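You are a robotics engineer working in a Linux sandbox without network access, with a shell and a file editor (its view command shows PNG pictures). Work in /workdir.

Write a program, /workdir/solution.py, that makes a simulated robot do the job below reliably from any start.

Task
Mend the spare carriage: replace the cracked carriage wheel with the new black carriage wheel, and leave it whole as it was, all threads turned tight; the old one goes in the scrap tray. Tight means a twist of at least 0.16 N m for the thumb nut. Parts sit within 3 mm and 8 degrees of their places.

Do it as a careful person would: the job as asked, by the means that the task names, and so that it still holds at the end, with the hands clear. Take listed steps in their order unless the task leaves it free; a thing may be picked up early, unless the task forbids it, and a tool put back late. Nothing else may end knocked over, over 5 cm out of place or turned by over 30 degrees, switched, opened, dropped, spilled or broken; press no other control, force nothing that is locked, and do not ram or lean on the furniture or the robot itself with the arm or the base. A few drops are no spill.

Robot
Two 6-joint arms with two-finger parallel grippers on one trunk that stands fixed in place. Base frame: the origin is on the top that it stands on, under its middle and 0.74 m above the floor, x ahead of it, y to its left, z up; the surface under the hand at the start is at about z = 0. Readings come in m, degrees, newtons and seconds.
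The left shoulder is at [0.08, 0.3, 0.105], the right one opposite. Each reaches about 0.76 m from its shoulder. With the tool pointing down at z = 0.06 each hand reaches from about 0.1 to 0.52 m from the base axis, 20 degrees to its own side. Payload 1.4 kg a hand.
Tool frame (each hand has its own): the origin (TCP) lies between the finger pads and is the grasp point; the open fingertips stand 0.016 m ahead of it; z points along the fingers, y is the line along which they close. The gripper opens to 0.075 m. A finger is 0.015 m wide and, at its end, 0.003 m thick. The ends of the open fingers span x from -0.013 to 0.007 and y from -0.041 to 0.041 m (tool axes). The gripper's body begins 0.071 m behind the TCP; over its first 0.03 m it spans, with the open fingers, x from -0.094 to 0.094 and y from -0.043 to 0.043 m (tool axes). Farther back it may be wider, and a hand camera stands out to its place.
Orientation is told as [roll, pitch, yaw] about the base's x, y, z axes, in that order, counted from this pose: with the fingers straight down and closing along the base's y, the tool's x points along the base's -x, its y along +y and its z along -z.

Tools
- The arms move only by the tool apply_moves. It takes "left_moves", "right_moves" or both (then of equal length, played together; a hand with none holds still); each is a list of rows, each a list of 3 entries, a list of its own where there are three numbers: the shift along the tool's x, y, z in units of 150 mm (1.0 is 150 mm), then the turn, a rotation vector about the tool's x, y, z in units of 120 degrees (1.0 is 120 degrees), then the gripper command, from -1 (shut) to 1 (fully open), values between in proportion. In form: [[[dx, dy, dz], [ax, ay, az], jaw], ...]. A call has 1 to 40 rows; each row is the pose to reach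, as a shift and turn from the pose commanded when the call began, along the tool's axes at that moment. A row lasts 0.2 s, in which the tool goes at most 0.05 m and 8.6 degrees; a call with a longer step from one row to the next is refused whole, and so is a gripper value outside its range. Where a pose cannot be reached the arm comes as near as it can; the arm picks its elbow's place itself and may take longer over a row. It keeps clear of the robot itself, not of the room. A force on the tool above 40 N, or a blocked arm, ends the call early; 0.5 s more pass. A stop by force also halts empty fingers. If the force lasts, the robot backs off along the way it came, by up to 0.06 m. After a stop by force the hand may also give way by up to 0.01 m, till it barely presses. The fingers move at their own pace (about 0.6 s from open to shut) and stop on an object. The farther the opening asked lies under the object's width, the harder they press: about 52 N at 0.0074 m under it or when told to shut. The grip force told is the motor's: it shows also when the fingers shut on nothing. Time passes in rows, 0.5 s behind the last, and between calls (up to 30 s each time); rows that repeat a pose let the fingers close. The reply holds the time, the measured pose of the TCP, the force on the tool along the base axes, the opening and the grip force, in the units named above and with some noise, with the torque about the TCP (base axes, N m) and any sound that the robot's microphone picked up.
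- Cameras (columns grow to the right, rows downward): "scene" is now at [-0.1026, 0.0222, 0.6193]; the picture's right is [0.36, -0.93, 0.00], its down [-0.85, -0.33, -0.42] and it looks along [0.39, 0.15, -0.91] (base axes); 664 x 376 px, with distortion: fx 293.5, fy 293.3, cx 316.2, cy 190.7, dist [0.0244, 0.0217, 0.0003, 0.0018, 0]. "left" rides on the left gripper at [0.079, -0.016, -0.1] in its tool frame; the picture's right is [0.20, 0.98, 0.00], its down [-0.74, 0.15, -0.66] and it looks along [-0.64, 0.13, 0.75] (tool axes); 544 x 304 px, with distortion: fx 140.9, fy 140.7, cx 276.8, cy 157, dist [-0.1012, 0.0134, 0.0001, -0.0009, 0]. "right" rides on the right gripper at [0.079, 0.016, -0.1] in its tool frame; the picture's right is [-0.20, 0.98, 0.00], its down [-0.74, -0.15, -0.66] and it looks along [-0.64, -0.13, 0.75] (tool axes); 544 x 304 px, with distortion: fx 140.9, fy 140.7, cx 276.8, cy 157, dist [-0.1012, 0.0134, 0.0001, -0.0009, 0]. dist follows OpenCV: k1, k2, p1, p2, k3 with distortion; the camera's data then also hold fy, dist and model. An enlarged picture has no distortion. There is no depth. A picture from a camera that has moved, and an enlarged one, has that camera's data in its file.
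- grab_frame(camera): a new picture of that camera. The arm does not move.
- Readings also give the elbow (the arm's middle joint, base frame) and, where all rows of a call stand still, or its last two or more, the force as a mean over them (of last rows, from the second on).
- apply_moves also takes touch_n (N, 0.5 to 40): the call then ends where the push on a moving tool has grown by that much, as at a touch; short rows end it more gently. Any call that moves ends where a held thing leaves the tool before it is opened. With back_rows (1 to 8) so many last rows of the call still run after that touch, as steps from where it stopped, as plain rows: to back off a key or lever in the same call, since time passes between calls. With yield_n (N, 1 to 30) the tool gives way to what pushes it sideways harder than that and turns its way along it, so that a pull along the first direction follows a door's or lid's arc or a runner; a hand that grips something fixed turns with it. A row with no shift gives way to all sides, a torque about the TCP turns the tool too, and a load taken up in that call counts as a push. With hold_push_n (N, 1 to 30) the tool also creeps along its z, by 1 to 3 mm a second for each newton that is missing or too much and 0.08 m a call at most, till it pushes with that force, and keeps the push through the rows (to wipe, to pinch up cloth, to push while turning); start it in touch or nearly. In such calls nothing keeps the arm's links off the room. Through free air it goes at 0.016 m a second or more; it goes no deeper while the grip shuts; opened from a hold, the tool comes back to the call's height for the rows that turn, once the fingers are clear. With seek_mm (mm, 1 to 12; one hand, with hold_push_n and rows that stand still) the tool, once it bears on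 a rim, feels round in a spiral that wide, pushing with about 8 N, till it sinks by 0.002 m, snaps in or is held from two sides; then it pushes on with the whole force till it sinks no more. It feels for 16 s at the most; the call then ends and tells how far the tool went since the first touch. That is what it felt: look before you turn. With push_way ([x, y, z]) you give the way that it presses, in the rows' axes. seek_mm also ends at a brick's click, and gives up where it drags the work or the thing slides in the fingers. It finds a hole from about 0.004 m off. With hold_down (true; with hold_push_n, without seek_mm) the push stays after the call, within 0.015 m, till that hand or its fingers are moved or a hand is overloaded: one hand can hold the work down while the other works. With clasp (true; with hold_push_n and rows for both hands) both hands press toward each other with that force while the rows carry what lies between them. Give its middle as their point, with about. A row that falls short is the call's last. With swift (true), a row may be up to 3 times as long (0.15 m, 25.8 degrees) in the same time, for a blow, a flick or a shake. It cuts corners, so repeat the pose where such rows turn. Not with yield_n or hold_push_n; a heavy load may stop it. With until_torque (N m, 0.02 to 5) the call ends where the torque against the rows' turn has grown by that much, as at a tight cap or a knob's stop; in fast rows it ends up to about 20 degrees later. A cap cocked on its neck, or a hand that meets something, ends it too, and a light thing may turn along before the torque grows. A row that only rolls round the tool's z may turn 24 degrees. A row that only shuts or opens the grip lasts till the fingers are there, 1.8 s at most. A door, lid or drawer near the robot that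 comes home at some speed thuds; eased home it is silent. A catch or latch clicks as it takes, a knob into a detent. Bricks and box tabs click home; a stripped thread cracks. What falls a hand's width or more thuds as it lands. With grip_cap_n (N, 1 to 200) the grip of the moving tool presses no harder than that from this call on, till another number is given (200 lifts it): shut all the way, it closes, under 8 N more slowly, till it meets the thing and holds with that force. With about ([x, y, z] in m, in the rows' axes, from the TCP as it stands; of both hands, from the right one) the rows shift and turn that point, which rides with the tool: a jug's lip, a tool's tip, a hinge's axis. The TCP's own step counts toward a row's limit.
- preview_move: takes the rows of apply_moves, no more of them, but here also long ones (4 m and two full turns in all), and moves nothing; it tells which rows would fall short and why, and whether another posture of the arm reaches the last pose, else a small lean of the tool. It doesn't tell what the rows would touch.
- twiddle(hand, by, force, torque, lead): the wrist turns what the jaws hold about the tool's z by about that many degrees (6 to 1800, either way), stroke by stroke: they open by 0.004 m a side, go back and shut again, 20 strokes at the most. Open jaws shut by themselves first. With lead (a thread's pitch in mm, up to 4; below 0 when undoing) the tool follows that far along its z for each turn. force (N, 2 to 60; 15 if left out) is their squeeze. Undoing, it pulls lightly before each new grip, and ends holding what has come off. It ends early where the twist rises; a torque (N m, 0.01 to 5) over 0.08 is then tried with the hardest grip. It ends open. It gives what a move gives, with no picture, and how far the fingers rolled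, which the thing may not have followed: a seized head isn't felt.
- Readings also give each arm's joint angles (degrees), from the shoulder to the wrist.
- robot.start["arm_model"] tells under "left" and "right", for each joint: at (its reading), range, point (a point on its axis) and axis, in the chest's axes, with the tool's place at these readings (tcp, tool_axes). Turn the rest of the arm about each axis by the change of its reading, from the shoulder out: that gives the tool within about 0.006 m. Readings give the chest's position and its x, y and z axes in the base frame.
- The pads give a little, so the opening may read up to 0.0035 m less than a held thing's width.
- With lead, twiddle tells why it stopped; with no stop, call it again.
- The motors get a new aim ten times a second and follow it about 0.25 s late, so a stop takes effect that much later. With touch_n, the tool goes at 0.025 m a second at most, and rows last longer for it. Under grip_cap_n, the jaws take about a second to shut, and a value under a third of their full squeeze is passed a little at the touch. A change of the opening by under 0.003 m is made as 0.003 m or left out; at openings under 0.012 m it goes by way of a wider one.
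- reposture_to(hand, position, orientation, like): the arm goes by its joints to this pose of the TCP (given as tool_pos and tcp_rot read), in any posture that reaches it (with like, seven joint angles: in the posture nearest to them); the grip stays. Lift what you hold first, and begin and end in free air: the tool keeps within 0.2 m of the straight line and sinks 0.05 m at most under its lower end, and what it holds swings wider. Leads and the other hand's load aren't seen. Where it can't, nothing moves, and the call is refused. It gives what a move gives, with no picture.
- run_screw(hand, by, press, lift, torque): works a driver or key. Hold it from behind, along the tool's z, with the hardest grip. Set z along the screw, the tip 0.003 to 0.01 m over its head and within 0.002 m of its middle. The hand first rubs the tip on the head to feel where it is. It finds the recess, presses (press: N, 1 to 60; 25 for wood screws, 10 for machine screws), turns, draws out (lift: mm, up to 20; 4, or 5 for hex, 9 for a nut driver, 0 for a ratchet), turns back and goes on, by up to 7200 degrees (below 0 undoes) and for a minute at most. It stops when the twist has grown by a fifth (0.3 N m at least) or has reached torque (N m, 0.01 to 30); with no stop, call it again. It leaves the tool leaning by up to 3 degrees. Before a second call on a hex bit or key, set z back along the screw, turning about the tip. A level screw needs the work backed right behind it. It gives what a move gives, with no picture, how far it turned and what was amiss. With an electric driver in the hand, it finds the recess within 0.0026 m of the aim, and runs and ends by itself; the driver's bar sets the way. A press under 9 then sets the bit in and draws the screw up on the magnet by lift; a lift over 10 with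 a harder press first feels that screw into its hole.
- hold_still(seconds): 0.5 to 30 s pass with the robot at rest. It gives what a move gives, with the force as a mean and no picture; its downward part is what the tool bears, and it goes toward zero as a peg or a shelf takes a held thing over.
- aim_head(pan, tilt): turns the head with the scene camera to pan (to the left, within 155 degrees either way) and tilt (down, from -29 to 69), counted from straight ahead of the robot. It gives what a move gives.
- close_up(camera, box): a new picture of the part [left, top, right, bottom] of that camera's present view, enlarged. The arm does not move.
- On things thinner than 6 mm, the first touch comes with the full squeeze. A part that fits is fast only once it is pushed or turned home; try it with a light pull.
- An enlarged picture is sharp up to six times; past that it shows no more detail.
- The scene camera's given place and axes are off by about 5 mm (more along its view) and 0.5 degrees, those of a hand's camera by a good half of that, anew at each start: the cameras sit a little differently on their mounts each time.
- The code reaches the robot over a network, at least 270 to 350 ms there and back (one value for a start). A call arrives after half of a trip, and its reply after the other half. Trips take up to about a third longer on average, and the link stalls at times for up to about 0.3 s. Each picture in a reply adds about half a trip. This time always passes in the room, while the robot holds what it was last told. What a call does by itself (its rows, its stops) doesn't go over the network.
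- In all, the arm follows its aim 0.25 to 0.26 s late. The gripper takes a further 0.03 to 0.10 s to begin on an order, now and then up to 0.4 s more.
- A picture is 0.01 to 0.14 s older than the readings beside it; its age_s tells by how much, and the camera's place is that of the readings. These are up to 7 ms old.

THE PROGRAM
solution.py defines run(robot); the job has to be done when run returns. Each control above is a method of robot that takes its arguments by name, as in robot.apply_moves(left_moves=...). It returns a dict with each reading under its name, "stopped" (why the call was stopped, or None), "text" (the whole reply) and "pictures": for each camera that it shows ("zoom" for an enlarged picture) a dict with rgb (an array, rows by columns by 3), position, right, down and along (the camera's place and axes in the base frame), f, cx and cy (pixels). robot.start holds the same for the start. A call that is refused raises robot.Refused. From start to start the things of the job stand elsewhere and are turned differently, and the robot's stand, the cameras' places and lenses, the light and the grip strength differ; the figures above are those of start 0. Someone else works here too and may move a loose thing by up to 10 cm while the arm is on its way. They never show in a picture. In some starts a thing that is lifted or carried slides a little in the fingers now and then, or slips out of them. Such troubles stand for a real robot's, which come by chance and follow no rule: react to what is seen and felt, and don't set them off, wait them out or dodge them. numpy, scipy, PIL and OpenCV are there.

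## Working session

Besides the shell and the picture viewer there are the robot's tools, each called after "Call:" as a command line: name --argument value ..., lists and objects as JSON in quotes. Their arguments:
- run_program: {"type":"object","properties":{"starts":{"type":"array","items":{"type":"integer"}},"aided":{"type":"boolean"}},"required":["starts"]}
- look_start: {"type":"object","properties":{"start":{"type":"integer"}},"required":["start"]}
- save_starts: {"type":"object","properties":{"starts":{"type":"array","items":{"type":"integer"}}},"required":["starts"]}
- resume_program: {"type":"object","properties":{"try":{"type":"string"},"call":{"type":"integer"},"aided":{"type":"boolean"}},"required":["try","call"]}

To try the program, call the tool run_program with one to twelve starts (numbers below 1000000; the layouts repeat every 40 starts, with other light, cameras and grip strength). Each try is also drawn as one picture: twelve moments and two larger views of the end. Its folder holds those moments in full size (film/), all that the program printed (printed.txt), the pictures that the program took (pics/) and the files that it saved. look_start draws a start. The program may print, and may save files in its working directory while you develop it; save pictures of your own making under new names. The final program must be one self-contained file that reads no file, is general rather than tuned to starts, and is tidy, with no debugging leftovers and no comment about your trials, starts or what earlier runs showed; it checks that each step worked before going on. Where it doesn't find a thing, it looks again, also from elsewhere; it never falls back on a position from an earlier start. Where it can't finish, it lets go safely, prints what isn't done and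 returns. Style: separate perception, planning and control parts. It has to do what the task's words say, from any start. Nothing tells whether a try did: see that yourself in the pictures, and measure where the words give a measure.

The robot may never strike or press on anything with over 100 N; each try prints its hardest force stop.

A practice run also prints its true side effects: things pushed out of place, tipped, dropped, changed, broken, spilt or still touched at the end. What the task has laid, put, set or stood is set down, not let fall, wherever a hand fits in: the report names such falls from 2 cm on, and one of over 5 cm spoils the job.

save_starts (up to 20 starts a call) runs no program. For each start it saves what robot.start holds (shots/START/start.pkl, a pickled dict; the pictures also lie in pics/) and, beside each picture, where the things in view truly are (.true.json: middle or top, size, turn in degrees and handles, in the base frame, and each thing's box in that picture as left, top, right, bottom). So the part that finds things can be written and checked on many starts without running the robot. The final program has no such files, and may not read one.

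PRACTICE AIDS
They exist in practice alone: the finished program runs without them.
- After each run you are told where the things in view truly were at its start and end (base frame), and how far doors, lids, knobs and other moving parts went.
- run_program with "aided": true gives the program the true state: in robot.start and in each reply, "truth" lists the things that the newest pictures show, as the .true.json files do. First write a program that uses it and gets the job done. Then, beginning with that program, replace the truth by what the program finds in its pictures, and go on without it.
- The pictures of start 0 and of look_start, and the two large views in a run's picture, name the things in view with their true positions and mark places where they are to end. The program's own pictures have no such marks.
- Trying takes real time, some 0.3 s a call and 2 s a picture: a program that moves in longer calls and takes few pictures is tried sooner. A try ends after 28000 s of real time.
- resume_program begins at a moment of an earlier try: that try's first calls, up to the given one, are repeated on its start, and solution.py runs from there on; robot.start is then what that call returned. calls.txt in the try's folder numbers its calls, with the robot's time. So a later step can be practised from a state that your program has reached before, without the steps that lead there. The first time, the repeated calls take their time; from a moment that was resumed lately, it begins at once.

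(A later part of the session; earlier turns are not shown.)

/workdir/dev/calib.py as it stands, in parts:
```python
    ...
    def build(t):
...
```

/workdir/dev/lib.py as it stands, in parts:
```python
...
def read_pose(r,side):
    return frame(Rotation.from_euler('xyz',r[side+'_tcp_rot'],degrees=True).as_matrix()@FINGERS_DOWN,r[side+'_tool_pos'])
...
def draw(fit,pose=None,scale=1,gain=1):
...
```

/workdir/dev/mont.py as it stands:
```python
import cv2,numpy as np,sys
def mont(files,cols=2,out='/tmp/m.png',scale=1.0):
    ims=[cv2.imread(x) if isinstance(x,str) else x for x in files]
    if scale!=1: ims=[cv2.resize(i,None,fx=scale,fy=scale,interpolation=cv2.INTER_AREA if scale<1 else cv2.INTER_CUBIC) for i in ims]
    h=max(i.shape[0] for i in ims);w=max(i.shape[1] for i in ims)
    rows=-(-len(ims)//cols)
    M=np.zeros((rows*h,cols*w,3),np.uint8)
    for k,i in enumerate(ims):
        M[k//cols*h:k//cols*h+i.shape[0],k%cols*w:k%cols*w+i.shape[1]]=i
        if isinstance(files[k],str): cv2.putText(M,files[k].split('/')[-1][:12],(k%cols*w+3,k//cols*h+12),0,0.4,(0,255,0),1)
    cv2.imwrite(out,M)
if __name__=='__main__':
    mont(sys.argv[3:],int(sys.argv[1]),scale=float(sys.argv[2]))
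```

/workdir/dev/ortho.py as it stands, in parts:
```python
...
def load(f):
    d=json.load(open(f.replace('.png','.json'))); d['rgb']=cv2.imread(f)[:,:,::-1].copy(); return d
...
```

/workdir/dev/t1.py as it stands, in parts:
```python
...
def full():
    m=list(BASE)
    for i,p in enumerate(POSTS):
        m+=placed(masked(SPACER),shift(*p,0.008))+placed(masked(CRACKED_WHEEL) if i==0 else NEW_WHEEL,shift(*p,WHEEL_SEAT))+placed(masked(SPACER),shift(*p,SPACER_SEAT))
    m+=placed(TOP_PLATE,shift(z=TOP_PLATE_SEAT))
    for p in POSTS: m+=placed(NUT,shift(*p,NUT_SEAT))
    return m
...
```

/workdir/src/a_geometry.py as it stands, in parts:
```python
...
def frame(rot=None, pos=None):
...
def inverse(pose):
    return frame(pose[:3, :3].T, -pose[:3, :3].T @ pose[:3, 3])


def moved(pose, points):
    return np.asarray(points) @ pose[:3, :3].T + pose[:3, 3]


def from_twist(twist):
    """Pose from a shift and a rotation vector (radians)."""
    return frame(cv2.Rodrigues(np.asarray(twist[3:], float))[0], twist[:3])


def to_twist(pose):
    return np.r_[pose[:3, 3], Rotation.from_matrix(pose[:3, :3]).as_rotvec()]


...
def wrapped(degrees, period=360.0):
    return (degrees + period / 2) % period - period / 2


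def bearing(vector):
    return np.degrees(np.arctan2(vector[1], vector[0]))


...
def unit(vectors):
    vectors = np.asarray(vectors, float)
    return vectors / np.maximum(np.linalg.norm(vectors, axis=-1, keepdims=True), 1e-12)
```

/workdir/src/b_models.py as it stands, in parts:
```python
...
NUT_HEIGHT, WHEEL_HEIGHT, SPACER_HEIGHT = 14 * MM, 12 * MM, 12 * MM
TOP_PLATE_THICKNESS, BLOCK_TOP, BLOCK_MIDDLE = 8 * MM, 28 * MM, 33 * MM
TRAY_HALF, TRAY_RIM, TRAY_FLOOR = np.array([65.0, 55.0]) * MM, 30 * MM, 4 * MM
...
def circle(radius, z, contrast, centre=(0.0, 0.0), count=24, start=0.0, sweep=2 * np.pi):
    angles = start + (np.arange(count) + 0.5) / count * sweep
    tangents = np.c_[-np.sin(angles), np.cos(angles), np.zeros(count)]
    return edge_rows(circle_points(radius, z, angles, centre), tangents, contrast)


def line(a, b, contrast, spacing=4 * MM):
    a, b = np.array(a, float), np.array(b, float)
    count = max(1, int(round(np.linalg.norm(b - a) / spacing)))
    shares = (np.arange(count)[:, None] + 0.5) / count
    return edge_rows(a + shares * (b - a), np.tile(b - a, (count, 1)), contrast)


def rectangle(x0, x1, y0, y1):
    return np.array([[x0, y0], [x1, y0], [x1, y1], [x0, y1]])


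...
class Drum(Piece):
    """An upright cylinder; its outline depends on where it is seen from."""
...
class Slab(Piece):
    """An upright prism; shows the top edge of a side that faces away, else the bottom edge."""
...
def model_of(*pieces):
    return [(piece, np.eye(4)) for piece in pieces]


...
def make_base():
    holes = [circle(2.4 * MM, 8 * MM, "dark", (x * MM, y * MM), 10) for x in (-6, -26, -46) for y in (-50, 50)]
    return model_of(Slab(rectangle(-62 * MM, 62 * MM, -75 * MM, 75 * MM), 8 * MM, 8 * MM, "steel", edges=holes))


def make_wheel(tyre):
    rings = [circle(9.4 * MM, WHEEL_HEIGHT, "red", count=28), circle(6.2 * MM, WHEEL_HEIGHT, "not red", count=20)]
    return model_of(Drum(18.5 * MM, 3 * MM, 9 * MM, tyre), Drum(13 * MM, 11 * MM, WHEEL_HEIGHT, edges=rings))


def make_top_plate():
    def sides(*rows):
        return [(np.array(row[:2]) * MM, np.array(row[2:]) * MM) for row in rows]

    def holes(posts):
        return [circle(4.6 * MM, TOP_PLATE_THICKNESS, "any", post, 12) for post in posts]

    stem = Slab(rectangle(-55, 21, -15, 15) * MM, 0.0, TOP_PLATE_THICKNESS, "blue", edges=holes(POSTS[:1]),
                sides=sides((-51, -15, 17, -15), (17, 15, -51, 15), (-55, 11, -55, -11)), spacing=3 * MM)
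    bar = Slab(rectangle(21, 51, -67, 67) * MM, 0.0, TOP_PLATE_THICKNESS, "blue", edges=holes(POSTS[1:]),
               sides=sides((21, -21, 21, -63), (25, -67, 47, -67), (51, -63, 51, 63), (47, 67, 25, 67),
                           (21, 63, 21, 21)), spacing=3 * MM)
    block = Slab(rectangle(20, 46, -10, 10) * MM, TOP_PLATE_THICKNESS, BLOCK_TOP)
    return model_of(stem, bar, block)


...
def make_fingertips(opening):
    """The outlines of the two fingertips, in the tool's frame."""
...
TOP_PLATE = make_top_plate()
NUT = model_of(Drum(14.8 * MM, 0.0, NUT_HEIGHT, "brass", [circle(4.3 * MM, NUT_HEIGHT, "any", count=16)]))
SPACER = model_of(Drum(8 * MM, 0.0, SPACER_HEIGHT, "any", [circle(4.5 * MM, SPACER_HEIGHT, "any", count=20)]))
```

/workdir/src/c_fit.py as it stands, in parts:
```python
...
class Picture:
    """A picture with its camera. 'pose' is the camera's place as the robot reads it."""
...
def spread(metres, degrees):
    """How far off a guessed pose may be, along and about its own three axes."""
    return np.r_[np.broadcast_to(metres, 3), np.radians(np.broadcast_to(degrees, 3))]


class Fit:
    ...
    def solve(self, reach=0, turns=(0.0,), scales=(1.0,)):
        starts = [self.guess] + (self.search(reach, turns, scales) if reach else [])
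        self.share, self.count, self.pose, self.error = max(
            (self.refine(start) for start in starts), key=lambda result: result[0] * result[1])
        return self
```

View /tmp/m.png

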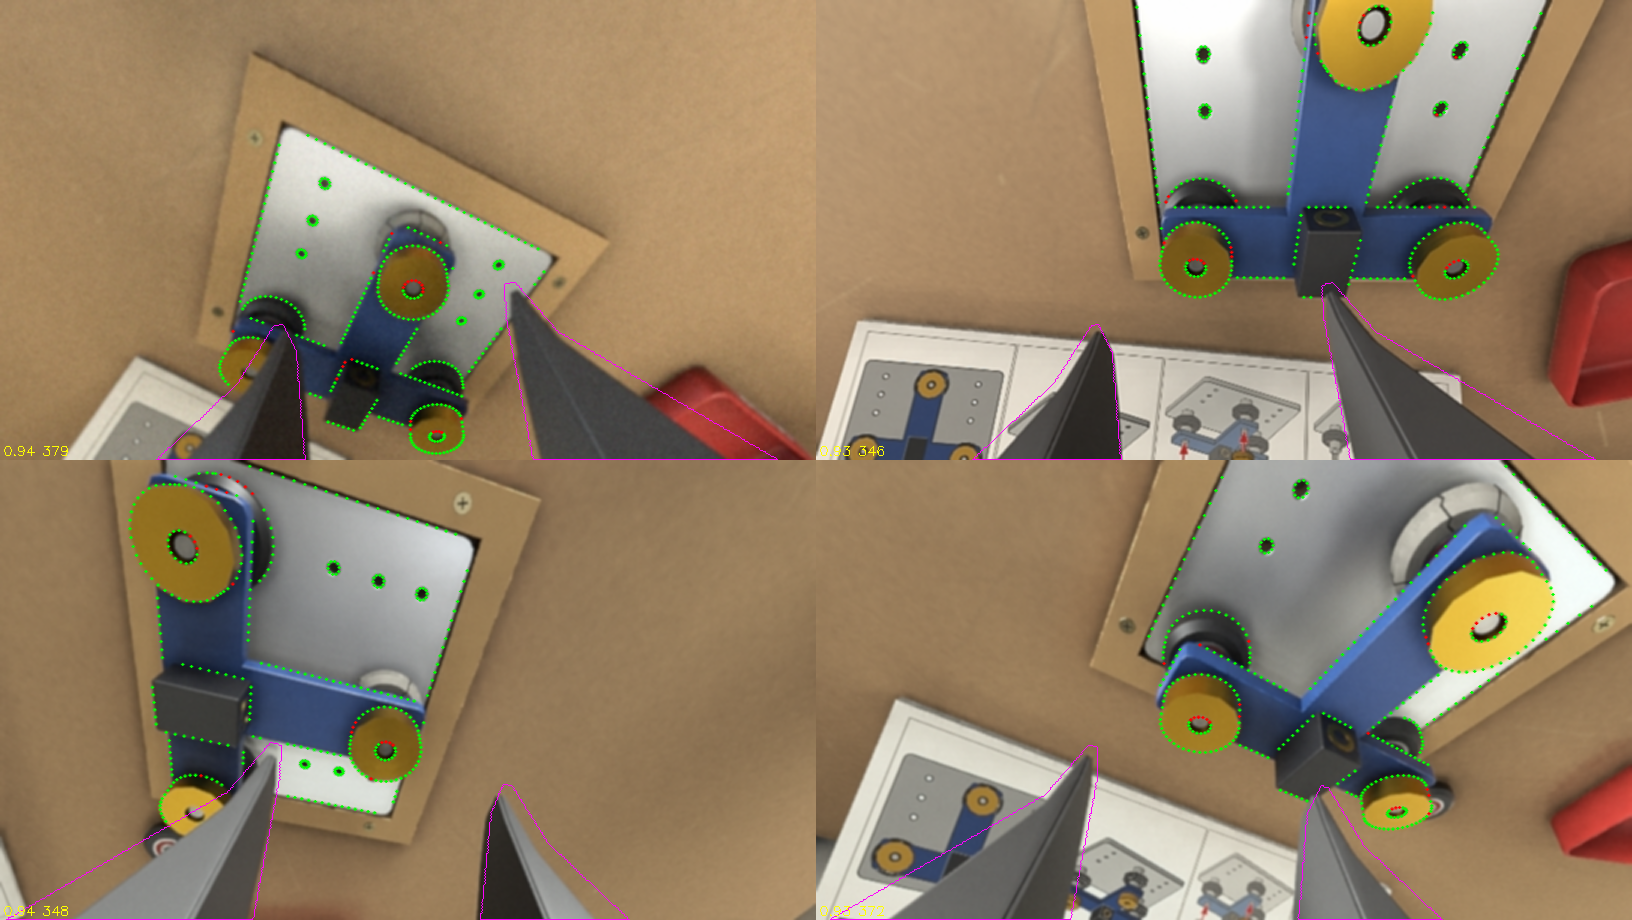

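```bash
cd /workdir; python3 - <<'EOF'
import re
p='src/b_models.py'; s=open(p).read()
s=s.replace('''    holes = [circle(2.4 * MM, 8 * MM, "dark", (x * MM, y * MM), 10) for x in (-6, -26, -46) for y in (-50, 50)]
    return model_of(Slab(rectangle(-62 * MM, 62 * MM, -75 * MM, 75 * MM), 8 * MM, 8 * MM, "steel", edges=holes))''','''    top = 8.4 * MM
    holes = [circle(2.45 * MM, top, "dark", (x * MM, y * MM), 10) for x in (-5.1, -25.1, -45.1) for y in (-50, 50)]
    return model_of(Slab(rectangle(-61.7, 61.7, -74.7, 74.7) * MM, top, top, "steel", edges=holes))''')
s=s.replace('Drum(18.5 * MM, 3 * MM, 9 * MM, tyre)','Drum(18.2 * MM, 2.9 * MM, 9.1 * MM, tyre)')
s=s.replace('rectangle(20, 46, -10, 10)','rectangle(17, 47, -10, 10)').replace('28 * MM, 33 * MM','28 * MM, 32 * MM')
s=s.replace('NUT = model_of(Drum(14.8 * MM, 0.0, NUT_HEIGHT,','NUT = model_of(Drum(14.65 * MM, 3.8 * MM, NUT_HEIGHT,').replace('circle(4.3 * MM, NUT_HEIGHT','circle(4.2 * MM, NUT_HEIGHT')
open(p,'w').write(s)
EOF
cat > src/e_kin.py <<'EOF'

# ======================================================================
# Planning: the arm's chain
# ======================================================================

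class Chain:
    """Kinematics of one arm over its six moving joints, in the base frame."""

    def __init__(self, start, side):
        model = start["arm_model"][side]
        chest = frame(np.array(start["chest axes"], float).T, start["chest position"])
        self.moving = [i for i, (low, high) in enumerate(model["range"]) if high > low]
        self.rest = np.array(model["at"], float)[self.moving]
        self.low, self.high = np.array(model["range"], float)[self.moving].T
        self.points = moved(chest, model["point"])[self.moving]
        self.axes = unit(np.array(model["axis"])[self.moving] @ chest[:3, :3].T)
        axes = Rotation.from_matrix(np.array(model["tool_axes"]).T).as_matrix()
        self.tool = chest @ frame(axes, model["tcp"])
        self.foot = self.points[0, :2]

    def links(self, joints):
        """How each link has moved from the model's posture."""
        poses, pose = [], np.eye(4)
        for point, axis, angle in zip(self.points, self.axes, np.radians(joints - self.rest)):
            rot = cv2.Rodrigues(axis * angle)[0]
            pose = pose @ frame(rot, point - rot @ point)
            poses.append(pose)
        return poses

    def pose(self, joints):
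        return self.links(joints)[-1] @ self.tool

    def pose_and_slopes(self, joints):
        """The tool's pose, and its shift (m) and turn (radians) for a degree of each joint."""
        links = np.array(self.links(joints))
        pose = links[-1] @ self.tool
        axes = np.einsum("nij,nj->ni", links[:, :3, :3], self.axes)
        points = np.einsum("nij,nj->ni", links[:, :3, :3], self.points) + links[:, :3, 3]
        return pose, np.radians(np.c_[np.cross(axes, pose[:3, 3] - points), axes].T)

    def joints_for(self, target, seed=None, lever=0.1):
        """The joints nearest to a pose, and how far that falls short (turns weighed by 'lever')."""
        if seed is None:
            seed = self.rest.copy()
            way = target[:2, 3] - target[:2, 2] * 0.2 - self.foot
            seed[0] += wrapped(bearing(way) - bearing(self.tool[:2, 3] - self.foot)) * np.sign(self.axes[0, 2])
        joints, scale = np.array(seed, float), np.r_[1, 1, 1, lever, lever, lever]
        for _ in range(30):
            pose, slopes = self.pose_and_slopes(joints)
            miss = pose_error(target, pose) * scale
            if np.linalg.norm(miss) < 1e-5:
                break
            slopes = slopes * scale[:, None]
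            step = np.linalg.solve(slopes.T @ slopes + 1e-9 * np.eye(6), slopes.T @ miss)
            stuck = ((joints <= self.low) & (step < 0)) | ((joints >= self.high) & (step > 0))
            if stuck.any():
                slopes[:, stuck] = 0.0
                step = np.linalg.solve(slopes.T @ slopes + 1e-9 * np.eye(6), slopes.T @ miss)
            if np.abs(step).max() < 1e-3:
                break
            joints = np.clip(joints + step / max(1.0, np.abs(step).max() / 25.0), self.low, self.high)
        return joints, float(np.linalg.norm(miss))


def pose_error(target, pose):
    """Shift and rotation vector, along the base's axes, from a pose to a target."""
    return np.r_[target[:3, 3] - pose[:3, 3], cv2.Rodrigues(target[:3, :3] @ pose[:3, :3].T)[0].ravel()]

EOF
cd dev; python3 t1.py >/dev/null; cat > t2.py <<'EOF'
from lib import *
from scipy.optimize import least_squares
res=pickle.load(open('/tmp/res.pkl','rb')); del res[8]
for s in (0,9,18,27):
    rr=[x for x in res if x[0]==s]; side=rr[0][1]
    st=pickle.load(open(f'../shots/{s}/start.pkl','rb')); ch=Chain(st,side)
    D=[]
    for _,_,r,c,pose,C in rr:
        pic=Picture(c); tool=read_pose(r,side); q=np.array(r[side+'_joint angles'])[ch.moving]
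        D.append((q,inverse(tool)@pic.pose,C@inverse(pose),tool))
    print('fk vs read',np.abs([pose_error(ch.pose(q),t)*[1e3,1e3,1e3,57,57,57] for q,m,cam,t in D]).max(0))
    def f(x,prior=True):
        o=[]
        for q,m,cam,tool in D:
            T=tool@inverse(ch.pose(q))@ch.pose(q+x[:6])
            o.append(pose_error(cam@inverse(m@from_twist(np.r_[x[6:9]*MM,np.radians(x[9:12])])),T)*[1e3,1e3,1e3,57.3,57.3,57.3])
        o=np.array(o)
        return np.r_[(o*[1,1,1,4,4,4]).ravel(),x[:6]/3,x[6:9]/2,x[9:12]/.3] if prior else o
    x=least_squares(f,np.zeros(12)).x
    o=f(x,False); print(s,x,'\n rms',o.std(0),'max',np.abs(o).max(0))
# fingertips
ims=[]
for s in (0,9,18,27):
    T,out=pickle.load(open(f'../runs/005_start{s}/data.pkl','rb'))
    for k,(tag,side,r,c) in enumerate(out):
        if tag!='finger' or r[side+'_opening']<0.025: continue
        pic=Picture(c); g=inverse(pic.pose)@read_pose(r,side)
        f=Fit(pic,make_fingertips(r[side+'_opening']),g,spread(0.004,0.4)).solve(30,scales=(0.97,1,1.03))
        d=to_twist(inverse(g)@f.pose); print(s,side,r[side+'_opening'],round(f.share,2),d[:3]*1e3,np.degrees(d[3:]))
        if k in(0,7): ims.append(draw(f))
mont(ims,2)
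EOF
python3 t2.py
```

```text
fk vs read [0.39 0.62 0.42 0.08 0.09 0.1 ]
0 [-0.51  0.74 -0.16  1.11  1.34  5.16 -1.35  1.03 -4.91  0.28 -0.02  0.13] 
 rms [0.65 1.33 0.88 0.14 0.22 0.2 ] max [1.36 2.69 1.49 0.29 0.47 0.32]
fk vs read [0.41 0.67 0.39 0.06 0.15 0.1 ]
9 [-0.23 -0.55  0.29 -0.35 -0.86  0.58  1.22  1.14 -2.31 -0.28  0.2   0.1 ] 
 rms [0.59 1.03 0.97 0.15 0.1  0.22] max [1.3  1.87 1.89 0.31 0.21 0.34]
fk vs read [0.46 0.44 0.56 0.12 0.12 0.12]
18 [ 0.57 -0.89  1.26 -1.19  0.88  2.48 -0.54 -2.21 -1.36 -0.04 -0.27 -0.18] 
 rms [0.75 0.81 1.01 0.16 0.1  0.23] max [1.78 1.5  1.93 0.31 0.2  0.4 ]
fk vs read [0.5  0.44 0.54 0.08 0.1  0.11]
27 [-0.46  2.58 -2.06  2.15 -1.32 -4.81  2.28 -0.95 -6.29  0.09  0.02 -0.06] 
 rms [1.05 1.75 2.4  0.23 0.16 0.31] max [3.61 3.4  4.78 0.45 0.43 0.47]
0 right 0.0749 0.98 [-2.21  1.5   0.82] [-0.13 -0.13 -0.09]
0 right 0.0531 0.99 [-2.55  1.41  1.  ] [-0.18 -0.05 -0.06]
0 right 0.03 0.99 [-2.55  1.53  0.63] [-0.18  0.04  0.06]
0 left 0.0749 0.98 [-1.32 -1.24  1.39] [ 0.01 -0.17  0.12]
0 left 0.0531 0.98 [-1.61 -1.2   1.65] [ 0.07 -0.06  0.12]
0 left 0.03 0.98 [-1.54 -1.24  1.38] [ 0.04  0.03 -0.02]
9 right 0.075 0.98 [ 4.01  2.28 -4.94] [-0.05 -0.16 -0.06]
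9 right 0.053 0.98 [ 3.71  2.26 -5.14] [ 0.05 -0.03 -0.03]
9 right 0.0299 0.93 [ 3.81  2.2  -5.57] [0.   0.04 0.06]
9 left 0.075 0.98 [ 1.77 -1.12  3.43] [ 0.28 -0.1  -0.04]
9 left 0.053 0.98 [ 1.81 -1.05  3.46] [ 0.34 -0.07 -0.06]
9 left 0.0299 0.93 [ 1.89 -1.14  3.16] [ 0.28 -0.02 -0.04]
18 right 0.0749 0.99 [-1.29  0.99 -0.86] [-0.4  -0.15  0.23]
18 right 0.0531 0.97 [-1.51  0.89 -0.65] [-0.46 -0.09  0.16]
18 right 0.03 0.97 [-1.54  0.89 -0.78] [-0.33 -0.09  0.16]
18 left 0.0749 0.95 [ 0.65 -3.19 -3.14] [ 0.2  -0.14  0.09]
18 left 0.0531 0.94 [ 0.39 -2.98 -3.  ] [0.22 0.07 0.08]
18 left 0.03 0.98 [ 0.49 -3.12 -3.3 ] [ 0.24  0.09 -0.01]
27 right 0.0749 0.92 [ 0.42  3.03 -0.35] [ 0.03 -0.09 -0.23]
27 right 0.0529 0.93 [ 0.34  3.08 -0.39] [-0.03  0.02 -0.16]
27 right 0.0299 0.97 [ 0.66  3.14 -0.95] [-0.09  0.08 -0.09]
27 left 0.0749 0.98 [-2.43 -0.96  0.34] [ 0.11 -0.07  0.1 ]
27 left 0.0529 0.98 [-2.32 -1.16  0.53] [ 0.05 -0.04  0.06]
27 left 0.0299 0.93 [-2.26 -1.19  0.28] [0.1  0.06 0.01]
```

View /tmp/m.png

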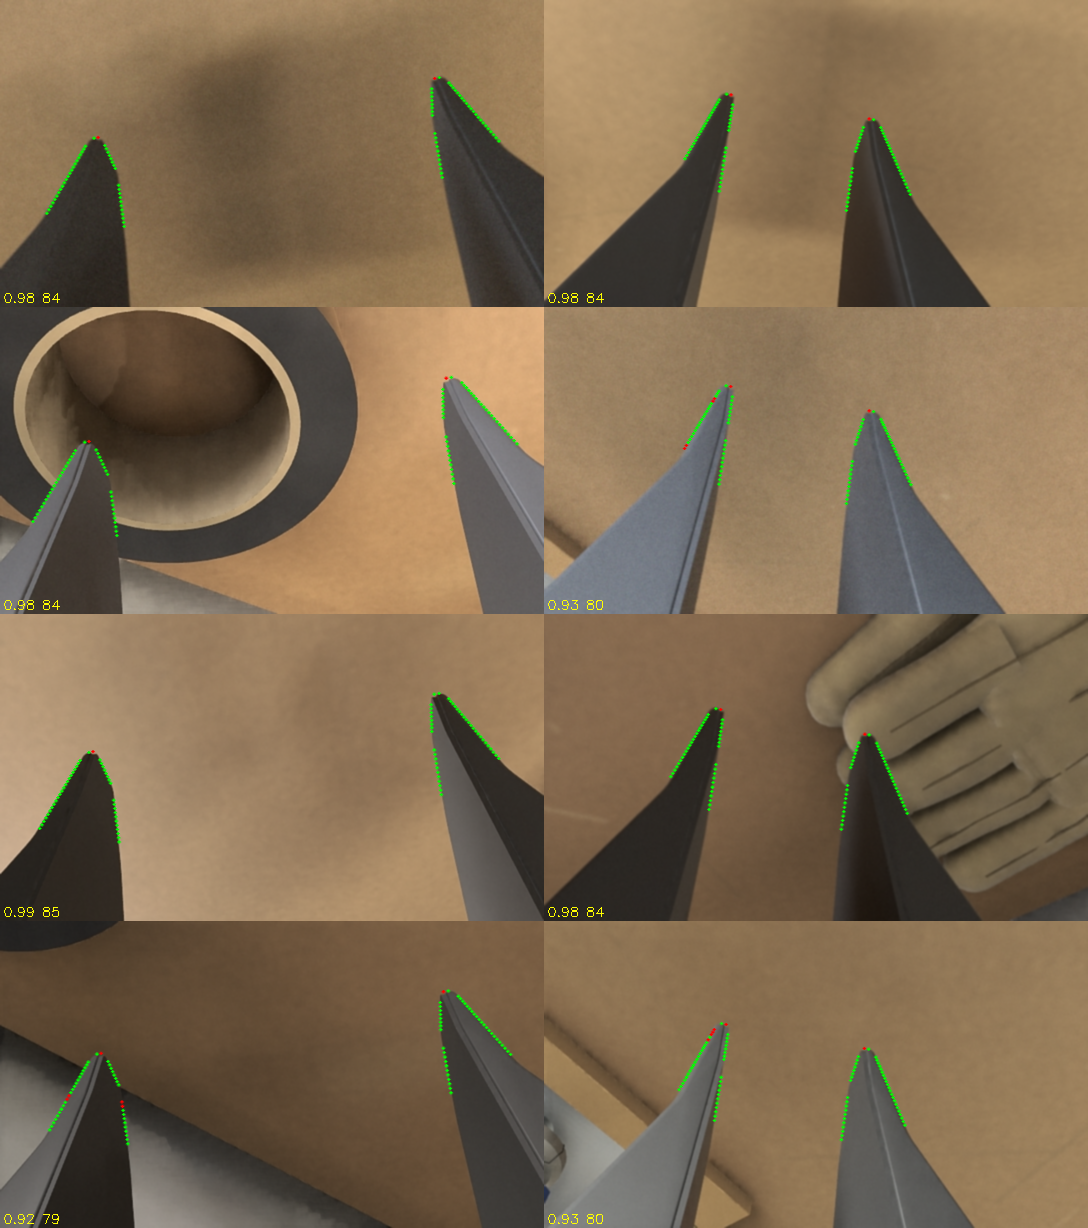

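```bash
cd /workdir
cat > dev/build.sh <<'EOF'
#!/bin/bash
# usage: build.sh [extra files]
cd /workdir; cat src/*.py "$@" > solution.py; python3 -m py_compile solution.py && rm -rf __pycache__
EOF
chmod +x dev/build.sh; cat > dev/x1.py <<'EOF'
import pickle
def run(robot):
    log=[]
    side='left'; ch=Chain(robot.start,side)
    def rd(r): return frame(Rotation.from_euler('xyz',r[side+'_tcp_rot'],degrees=True).as_matrix()@FINGERS_DOWN,r[side+'_tool_pos'])
    for pos,rot in (([0.25,0.3,0.13],[0,-15,0]),([0.48,0.36,0.14],[0,-25,0])):
        r=robot.reposture_to(hand=side,position=pos,orientation=rot)
        cmd=frame(Rotation.from_euler('xyz',rot,degrees=True).as_matrix()@FINGERS_DOWN,pos)
        q0,_=ch.joints_for(cmd)
        seq=[0,0]+list(np.arange(0.3,2.8,0.3))+list(np.arange(2.4,-2.8,-0.3))+list(np.arange(-2.4,1,0.3))+[0.9]*4+[5,5,5,0,0,0]
        for a in seq:
            q=q0+a*np.array([.5,.5,-.5,1,1,1]); new=ch.pose(q); t=to_twist(inverse(cmd)@new)
            rows=[[list(t[:3]/0.15*k),list(np.degrees(t[3:])/120*k),1] for k in ((.5,1,1) if abs(t[3:]).max()>.03 else (1,1))]
            r=robot.apply_moves(left_moves=rows); cmd=new
            log.append((a,q,np.array(r[side+'_joint angles'])[ch.moving],ch.joints_for(rd(r),q)[0],r[side+'_ft_force'],r['time_s']))
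    pickle.dump(log,open('log.pkl','wb'))
EOF
dev/build.sh dev/x1.py
```

```text
(no output)
```

Call:
run_program --starts '[0,1,3]' --aided true

```text
start 0: the program ran to its end; ended at 135 s after 104 calls; force stops 0; side effects: none; picture: runs/006_start0/film.png
truly, at the start (base frame, m): wheel spacer middle [0.32, -0.07, 0.014], turned -90.0 degrees; wheel spacer middle [0.32, -0.07, 0.038], turned -90.0 degrees; black carriage wheel middle [0.244, -0.195, 0.006], turned 102.0 degrees; wheel spacer middle [0.396, -0.018, 0.014], turned -90.0 degrees; wheel spacer middle [0.396, -0.018, 0.038], turned -90.0 degrees; black carriage wheel middle [0.396, -0.018, 0.026], turned -90.0 degrees; black carriage wheel middle [0.396, -0.122, 0.026], turned -90.0 degrees; top plate middle [0.358, -0.07, 0.058], turned -90.0 degrees; thumb nut middle [0.32, -0.07, 0.06], turned -90.0 degrees; thumb nut middle [0.396, -0.018, 0.06], turned -90.0 degrees; thumb nut middle [0.396, -0.122, 0.06], turned -90.0 degrees; cracked carriage wheel middle [0.32, -0.07, 0.026], turned -90.0 degrees; scrap tray top [0.383, 0.191, 0.004], turned -100.0 degrees; scrap tray middle [0.383, 0.191, 0.015], turned -100.0 degrees; carriage plate middle [0.36, -0.07, 0.032], turned -90.0 degrees; work gloves middle [0.654, 0.428, 0.013], turned -80.0 degrees
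truly, at the end (base frame, m): wheel spacer middle [0.32, -0.07, 0.014], turned -90.0 degrees; wheel spacer middle [0.32, -0.07, 0.038], turned -90.0 degrees; black carriage wheel middle [0.244, -0.195, 0.006], turned 102.0 degrees; wheel spacer middle [0.396, -0.018, 0.014], turned -90.0 degrees; wheel spacer middle [0.396, -0.018, 0.038], turned -90.0 degrees; black carriage wheel middle [0.396, -0.018, 0.026], turned -90.0 degrees; black carriage wheel middle [0.396, -0.122, 0.026], turned -90.0 degrees; top plate middle [0.358, -0.07, 0.058], turned -90.0 degrees; thumb nut middle [0.32, -0.07, 0.06], turned -90.0 degrees; thumb nut middle [0.396, -0.018, 0.06], turned -90.0 degrees; thumb nut middle [0.396, -0.122, 0.06], turned -90.0 degrees; cracked carriage wheel middle [0.32, -0.07, 0.026], turned -90.0 degrees; scrap tray top [0.383, 0.191, 0.004], turned -100.0 degrees; work gloves middle [0.654, 0.428, 0.013], turned -80.0 degrees; scrap tray middle [0.383, 0.191, 0.015], turned -100.0 degrees; carriage plate middle [0.36, -0.07, 0.032], turned -90.0 degrees

start 1: the program ran to its end; ended at 131 s after 104 calls; force stops 0; side effects: none; picture: runs/006_start1/film.png
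truly, at the start (base frame, m): black carriage wheel middle [0.351, -0.29, 0.006], turned 120.0 degrees; black carriage wheel middle [0.346, -0.068, 0.026], turned -90.0 degrees; black carriage wheel middle [0.346, -0.172, 0.026], turned -90.0 degrees; top plate middle [0.308, -0.12, 0.058], turned -90.0 degrees; thumb nut middle [0.27, -0.12, 0.06], turned -90.0 degrees; thumb nut middle [0.346, -0.068, 0.06], turned -90.0 degrees; thumb nut middle [0.346, -0.172, 0.06], turned -90.0 degrees; cracked carriage wheel middle [0.27, -0.12, 0.026], turned -90.0 degrees; scrap tray top [0.355, 0.201, 0.004], turned -104.0 degrees; scrap tray middle [0.355, 0.201, 0.015], turned -104.0 degrees; carriage plate middle [0.31, -0.12, 0.032], turned -90.0 degrees; work gloves middle [0.604, 0.378, 0.013], turned -80.0 degrees; leaflet middle [0.567, -0.039, 0.133], turned -96.0 degrees; duct tape middle [0.62, -0.64, 0.024], turned -70.0 degrees
truly, at the end (base frame, m): black carriage wheel middle [0.351, -0.29, 0.006], turned 120.0 degrees; black carriage wheel middle [0.346, -0.068, 0.026], turned -90.0 degrees; black carriage wheel middle [0.346, -0.172, 0.026], turned -90.0 degrees; top plate middle [0.308, -0.12, 0.058], turned -90.0 degrees; thumb nut middle [0.27, -0.12, 0.06], turned -90.0 degrees; thumb nut middle [0.346, -0.068, 0.06], turned -90.0 degrees; thumb nut middle [0.346, -0.172, 0.06], turned -90.0 degrees; cracked carriage wheel middle [0.27, -0.12, 0.026], turned -90.0 degrees; scrap tray top [0.355, 0.201, 0.004], turned -104.0 degrees; work gloves middle [0.604, 0.378, 0.013], turned -80.0 degrees; carriage plate middle [0.31, -0.12, 0.032], turned -90.0 degrees; scrap tray middle [0.355, 0.201, 0.015], turned -104.0 degrees; leaflet middle [0.567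, -0.039, 0.133], turned -96.0 degrees; duct tape middle [0.62, -0.64, 0.024], turned -70.0 degrees

start 3: the program ran to its end; ended at 132 s after 104 calls; force stops 0; side effects: none; picture: runs/006_start3/film.png
truly, at the start (base frame, m): wheel spacer middle [0.32, -0.07, 0.014], turned -90.0 degrees; wheel spacer middle [0.32, -0.07, 0.038], turned -90.0 degrees; black carriage wheel middle [0.411, -0.322, 0.006], turned -146.0 degrees; wheel spacer middle [0.396, -0.018, 0.014], turned -90.0 degrees; wheel spacer middle [0.396, -0.018, 0.038], turned -90.0 degrees; black carriage wheel middle [0.396, -0.018, 0.026], turned -90.0 degrees; black carriage wheel middle [0.396, -0.122, 0.026], turned -90.0 degrees; top plate middle [0.358, -0.07, 0.058], turned -90.0 degrees; thumb nut middle [0.32, -0.07, 0.06], turned -90.0 degrees; thumb nut middle [0.396, -0.018, 0.06], turned -90.0 degrees; thumb nut middle [0.396, -0.122, 0.06], turned -90.0 degrees; cracked carriage wheel middle [0.32, -0.07, 0.026], turned -90.0 degrees; scrap tray top [0.393, 0.186, 0.004], turned -115.0 degrees; scrap tray middle [0.393, 0.186, 0.015], turned -115.0 degrees; carriage plate middle [0.36, -0.07, 0.032], turned -90.0 degrees; work gloves middle [0.654, 0.428, 0.013], turned -80.0 degrees
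truly, at the end (base frame, m): wheel spacer middle [0.32, -0.07, 0.014], turned -90.0 degrees; wheel spacer middle [0.32, -0.07, 0.038], turned -90.0 degrees; black carriage wheel middle [0.411, -0.322, 0.006], turned -146.0 degrees; wheel spacer middle [0.396, -0.018, 0.014], turned -90.0 degrees; wheel spacer middle [0.396, -0.018, 0.038], turned -90.0 degrees; black carriage wheel middle [0.396, -0.018, 0.026], turned -90.0 degrees; black carriage wheel middle [0.396, -0.122, 0.026], turned -90.0 degrees; top plate middle [0.358, -0.07, 0.058], turned -90.0 degrees; thumb nut middle [0.32, -0.07, 0.06], turned -90.0 degrees; thumb nut middle [0.396, -0.018, 0.06], turned -90.0 degrees; thumb nut middle [0.396, -0.122, 0.06], turned -90.0 degrees; cracked carriage wheel middle [0.32, -0.07, 0.026], turned -90.0 degrees; scrap tray top [0.393, 0.186, 0.004], turned -115.0 degrees; scrap tray middle [0.393, 0.186, 0.015], turned -115.0 degrees; work gloves middle [0.654, 0.428, 0.013], turned -80.0 degrees; carriage plate middle [0.36, -0.07, 0.032], turned -90.0 degrees
```

```bash
cd /workdir/dev; cat > plot.py <<'EOF'
import cv2,numpy as np
COL=[(0,0,255),(0,160,0),(255,0,0),(0,160,200),(200,0,200),(160,160,0),(0,0,0),(120,120,120)]
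def plot(curves,title='',w=330,h=240,ylim=None):
    im=np.full((h,w,3),255,np.uint8)
    X=np.concatenate([np.asarray(c[0],float) for c in curves]);Y=np.concatenate([np.asarray(c[1],float) for c in curves])
    x0,x1=X.min(),X.max()+1e-9;y0,y1=ylim or (Y.min(),Y.max()+1e-9)
    f=lambda x,y:(int(30+(x-x0)/(x1-x0)*(w-40)),int(h-15-(y-y0)/(y1-y0)*(h-35)))
    st=10**np.floor(np.log10((y1-y0)/2)); st*=2 if (y1-y0)/st>10 else 1
    for y in np.arange(np.ceil(y0/st)*st,y1,st):
        cv2.line(im,f(x0,y),f(x1,y),(220,220,220) if abs(y)>1e-9 else (120,120,120)); cv2.putText(im,f'{y:.3g}',(0,f(x0,y)[1]+3),0,.33,(0,0,0))
    for k,(x,y) in enumerate(curves):
        P=np.array([f(a,b) for a,b in zip(x,y)]); cv2.polylines(im,[P],False,COL[k%8],1,cv2.LINE_AA)
        for p in P: cv2.circle(im,tuple(int(v) for v in p),1,COL[k%8],-1)
    cv2.putText(im,title,(35,12),0,.4,(0,0,0)); cv2.putText(im,f'{x0:.4g}',(25,h-3),0,.33,(0,0,0)); cv2.putText(im,f'{x1:.4g}',(w-35,h-3),0,.33,(0,0,0))
    return im
EOF
python3 - <<'EOF'
from lib import *
from plot import plot
ims=[]
L=[pickle.load(open(f'../runs/006_start{s}/log.pkl','rb')) for s in (0,1,3)]
n=len(L[0])//2
for h in range(2):
  for j in range(6):
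    ims.append(plot([(range(n),[x[1][j]-x[3][j] for x in l[h*n:h*n+n]]) for l in L],f'pose {h} joint {j}: cmd - q'))
mont(ims,3)
print([round(x[0],1) for x in L[0][:n]])
EOF
```

```text
[0, 0, np.float64(0.3), np.float64(0.6), np.float64(0.9), np.float64(1.2), np.float64(1.5), np.float64(1.8), np.float64(2.1), np.float64(2.4), np.float64(2.7), np.float64(2.4), np.float64(2.1), np.float64(1.8), np.float64(1.5), np.float64(1.2), np.float64(0.9), np.float64(0.6), np.float64(0.3), np.float64(0.0), np.float64(-0.3), np.float64(-0.6), np.float64(-0.9), np.float64(-1.2), np.float64(-1.5), np.float64(-1.8), np.float64(-2.1), np.float64(-2.4), np.float64(-2.7), np.float64(-2.4), np.float64(-2.1), np.float64(-1.8), np.float64(-1.5), np.float64(-1.2), np.float64(-0.9), np.float64(-0.6), np.float64(-0.3), np.float64(-0.0), np.float64(0.3), np.float64(0.6), np.float64(0.9), 0.9, 0.9, 0.9, 0.9, 5, 5, 5, 0, 0, 0]
```

View /tmp/m.png

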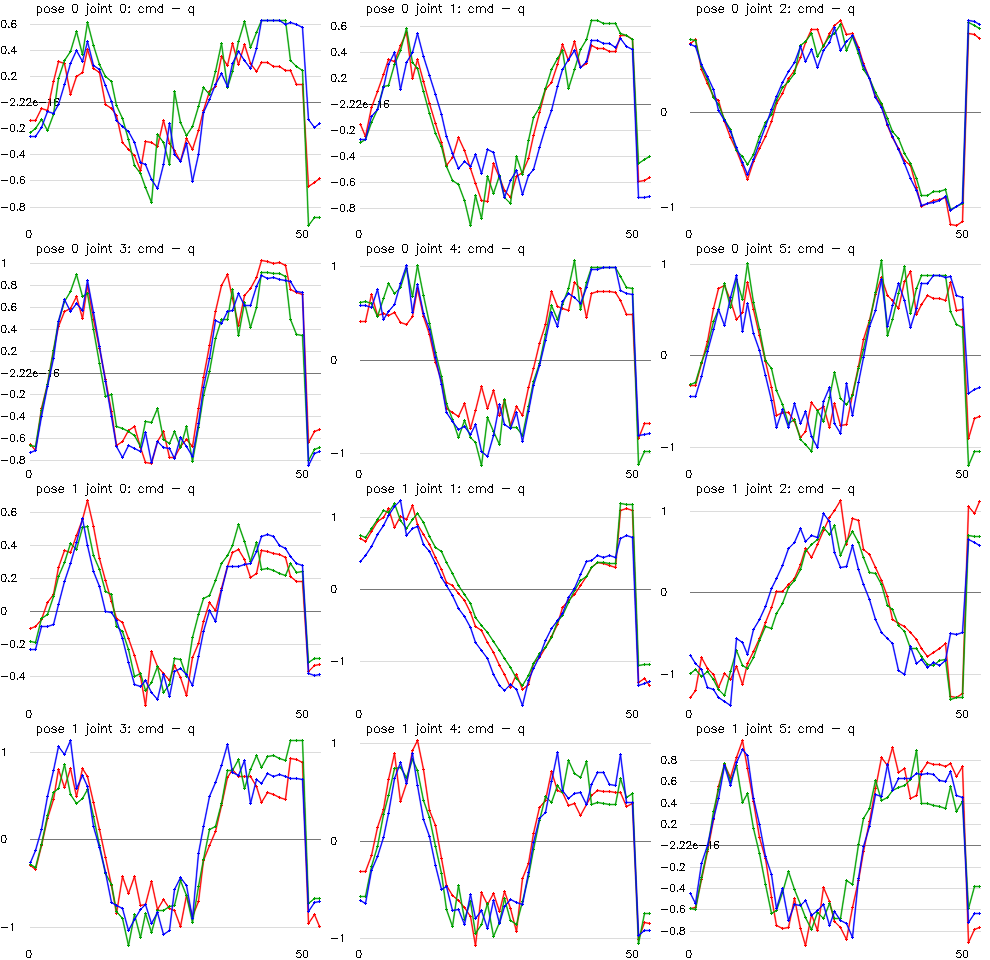

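```bash
cd /workdir; cat > dev/x1.py <<'EOF'
import pickle
def run(robot):
    log=[]; rng=np.random.default_rng(0)
    side='left'; ch=Chain(robot.start,side)
    def rd(r): return frame(Rotation.from_euler('xyz',r[side+'_tcp_rot'],degrees=True).as_matrix()@FINGERS_DOWN,r[side+'_tool_pos'])
    pos,rot=[0.44,0.36,0.13],[0,-18,0]
    r=robot.reposture_to(hand=side,position=pos,orientation=rot)
    cmd=frame(Rotation.from_euler('xyz',rot,degrees=True).as_matrix()@FINGERS_DOWN,pos)
    q0,_=ch.joints_for(cmd); lag=np.array([.5,1.05,1.05,.8,.75,.7])*[1,1,-1,-1,1,1]
    def send(Q):
        nonlocal cmd
        T=[to_twist(inverse(cmd)@ch.pose(q)) for q in Q]
        r=robot.apply_moves(left_moves=[[list(t[:3]/0.15),list(np.degrees(t[3:])/120),1] for t in T]); cmd=ch.pose(Q[-1])
        return r
    for rep in range(10):
      for mode,(per,n,a0,a1) in enumerate(((1,12,3.0,0.8),(1,24,3.0,0.6),(2,8,1.8,0.5),(2,18,1.8,0.4),(0,0,0,0))):
        q=q0+rng.uniform(-1.5,1.5,6)
        if per:
            send([q])
            Q=[q+lag*a*(-1)**k for k,a in enumerate(np.linspace(a0,a1,n)) for _ in range(per)]+[q,q]
            Q[0]=(Q[0]+q)/2
        else:
            d=rng.choice([-1,1],6); send([q-d*1.5]*1+[q-d*2.5]*2); Q=[q-d*1.5,q+d*abs(lag),q+d*abs(lag)]
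        try: r=send(Q)
        except robot.Refused as e:
            print(mode,e); continue
        log.append((mode,q,ch.joints_for(rd(r),q)[0],pose_error(rd(r),ch.pose(q)),np.r_[r[side+'_ft_force'],r[side+'_torque']],r['time_s']))
    pickle.dump(log,open('log.pkl','wb'))
EOF
dev/build.sh dev/x1.py
```

```text
(no output)
```

Call:
run_program --starts '[1,3]' --aided true

```text
start 1: the program ran to its end; ended at 299 s after 101 calls; force stops 0; side effects: none; picture: runs/007_start1/film.png
truly, at the start (base frame, m): black carriage wheel middle [0.351, -0.29, 0.006], turned 120.0 degrees; black carriage wheel middle [0.346, -0.068, 0.026], turned -90.0 degrees; black carriage wheel middle [0.346, -0.172, 0.026], turned -90.0 degrees; top plate middle [0.308, -0.12, 0.058], turned -90.0 degrees; thumb nut middle [0.27, -0.12, 0.06], turned -90.0 degrees; thumb nut middle [0.346, -0.068, 0.06], turned -90.0 degrees; thumb nut middle [0.346, -0.172, 0.06], turned -90.0 degrees; cracked carriage wheel middle [0.27, -0.12, 0.026], turned -90.0 degrees; scrap tray top [0.355, 0.201, 0.004], turned -104.0 degrees; scrap tray middle [0.355, 0.201, 0.015], turned -104.0 degrees; carriage plate middle [0.31, -0.12, 0.032], turned -90.0 degrees; work gloves middle [0.604, 0.378, 0.013], turned -80.0 degrees; leaflet middle [0.567, -0.039, 0.133], turned -96.0 degrees; duct tape middle [0.62, -0.64, 0.024], turned -70.0 degrees
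truly, at the end (base frame, m): black carriage wheel middle [0.351, -0.29, 0.006], turned 120.0 degrees; black carriage wheel middle [0.346, -0.068, 0.026], turned -90.0 degrees; black carriage wheel middle [0.346, -0.172, 0.026], turned -90.0 degrees; top plate middle [0.308, -0.12, 0.058], turned -90.0 degrees; thumb nut middle [0.27, -0.12, 0.06], turned -90.0 degrees; thumb nut middle [0.346, -0.068, 0.06], turned -90.0 degrees; thumb nut middle [0.346, -0.172, 0.06], turned -90.0 degrees; cracked carriage wheel middle [0.27, -0.12, 0.026], turned -90.0 degrees; scrap tray top [0.355, 0.201, 0.004], turned -104.0 degrees; work gloves middle [0.604, 0.378, 0.013], turned -80.0 degrees; scrap tray middle [0.355, 0.201, 0.015], turned -104.0 degrees; carriage plate middle [0.31, -0.12, 0.032], turned -90.0 degrees; leaflet middle [0.567, -0.039, 0.133], turned -96.0 degrees; duct tape middle [0.62, -0.64, 0.024], turned -70.0 degrees

start 3: the program ran to its end; ended at 299 s after 101 calls; force stops 0; side effects: none; picture: runs/007_start3/film.png
truly, at the start (base frame, m): wheel spacer middle [0.32, -0.07, 0.014], turned -90.0 degrees; wheel spacer middle [0.32, -0.07, 0.038], turned -90.0 degrees; black carriage wheel middle [0.411, -0.322, 0.006], turned -146.0 degrees; wheel spacer middle [0.396, -0.018, 0.014], turned -90.0 degrees; wheel spacer middle [0.396, -0.018, 0.038], turned -90.0 degrees; black carriage wheel middle [0.396, -0.018, 0.026], turned -90.0 degrees; black carriage wheel middle [0.396, -0.122, 0.026], turned -90.0 degrees; top plate middle [0.358, -0.07, 0.058], turned -90.0 degrees; thumb nut middle [0.32, -0.07, 0.06], turned -90.0 degrees; thumb nut middle [0.396, -0.018, 0.06], turned -90.0 degrees; thumb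 nut middle [0.396, -0.122, 0.06], turned -90.0 degrees; cracked carriage wheel middle [0.32, -0.07, 0.026], turned -90.0 degrees; scrap tray top [0.393, 0.186, 0.004], turned -115.0 degrees; scrap tray middle [0.393, 0.186, 0.015], turned -115.0 degrees; carriage plate middle [0.36, -0.07, 0.032], turned -90.0 degrees; work gloves middle [0.654, 0.428, 0.013], turned -80.0 degrees
truly, at the end (base frame, m): wheel spacer middle [0.32, -0.07, 0.014], turned -90.0 degrees; wheel spacer middle [0.32, -0.07, 0.038], turned -90.0 degrees; black carriage wheel middle [0.411, -0.322, 0.006], turned -146.0 degrees; wheel spacer middle [0.396, -0.018, 0.014], turned -90.0 degrees; wheel spacer middle [0.396, -0.018, 0.038], turned -90.0 degrees; black carriage wheel middle [0.396, -0.018, 0.026], turned -90.0 degrees; black carriage wheel middle [0.396, -0.122, 0.026], turned -90.0 degrees; top plate middle [0.358, -0.07, 0.058], turned -90.0 degrees; thumb nut middle [0.32, -0.07, 0.06], turned -90.0 degrees; thumb nut middle [0.396, -0.018, 0.06], turned -90.0 degrees; thumb nut middle [0.396, -0.122, 0.06], turned -90.0 degrees; cracked carriage wheel middle [0.32, -0.07, 0.026], turned -90.0 degrees; scrap tray top [0.393, 0.186, 0.004], turned -115.0 degrees; scrap tray middle [0.393, 0.186, 0.015], turned -115.0 degrees; carriage plate middle [0.36, -0.07, 0.032], turned -90.0 degrees; work gloves middle [0.654, 0.428, 0.013], turned -80.0 degrees
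```

```bash
cd /workdir/dev; python3 - <<'EOF'
from lib import *
for s in (1,3):
    L=pickle.load(open(f'../runs/007_start{s}/log.pkl','rb'))
    for m in range(5):
        E=np.array([x[2]-x[1] for x in L if x[0]==m]); P=np.array([x[3][:3]*1e3 for x in L if x[0]==m])
        if len(E): print(s,m,'mean',E.mean(0),'sd',E.std(0),'pos',P.mean(0),P.std(0))
EOF
```

```text
1 0 mean [-0.01  0.08  0.18  0.01 -0.05  0.03] sd [0.15 0.27 0.17 0.19 0.06 0.23] pos [-0.7  -0.24 -1.46] [0.85 1.05 1.41]
1 1 mean [ 0.    0.17  0.09 -0.05  0.01 -0.01] sd [0.08 0.09 0.3  0.18 0.08 0.11] pos [-0.12 -0.   -1.5 ] [1.15 0.38 1.43]
1 2 mean [-0.06  0.29  0.14  0.06 -0.01 -0.05] sd [0.13 0.15 0.3  0.17 0.12 0.12] pos [-0.79  0.3  -2.56] [0.84 0.76 1.83]
1 3 mean [-0.02  0.17 -0.03  0.05  0.03 -0.07] sd [0.07 0.2  0.3  0.23 0.08 0.1 ] pos [-0.09  0.28 -1.01] [0.56 0.4  0.97]
1 4 mean [-0.06  0.24 -0.03  0.1  -0.05 -0.1 ] sd [0.25 0.37 0.65 0.35 0.13 0.23] pos [-0.28  0.3  -1.45] [1.5  1.86 2.87]
3 0 mean [-0.05  0.    0.16 -0.01 -0.04  0.01] sd [0.08 0.16 0.25 0.1  0.06 0.14] pos [-0.63  0.09 -0.83] [0.88 0.52 1.24]
3 1 mean [-0.    0.08  0.15  0.09 -0.    0.04] sd [0.07 0.07 0.24 0.15 0.07 0.09] pos [-0.95 -0.15 -1.3 ] [0.81 0.33 1.11]
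3 2 mean [-0.07  0.22  0.13  0.01  0.   -0.05] sd [0.05 0.15 0.27 0.22 0.08 0.09] pos [-0.52  0.43 -2.01] [1.01 0.31 0.69]
3 3 mean [-0.05  0.23  0.03  0.02  0.01 -0.05] sd [0.1  0.13 0.2  0.13 0.04 0.09] pos [-0.19  0.4  -1.63] [0.86 0.61 1.23]
3 4 mean [ 0.1   0.1   0.22 -0.14  0.08  0.06] sd [0.27 0.22 0.38 0.17 0.08 0.18] pos [-0.21 -0.48 -1.62] [1.32 1.93 1.99]
```

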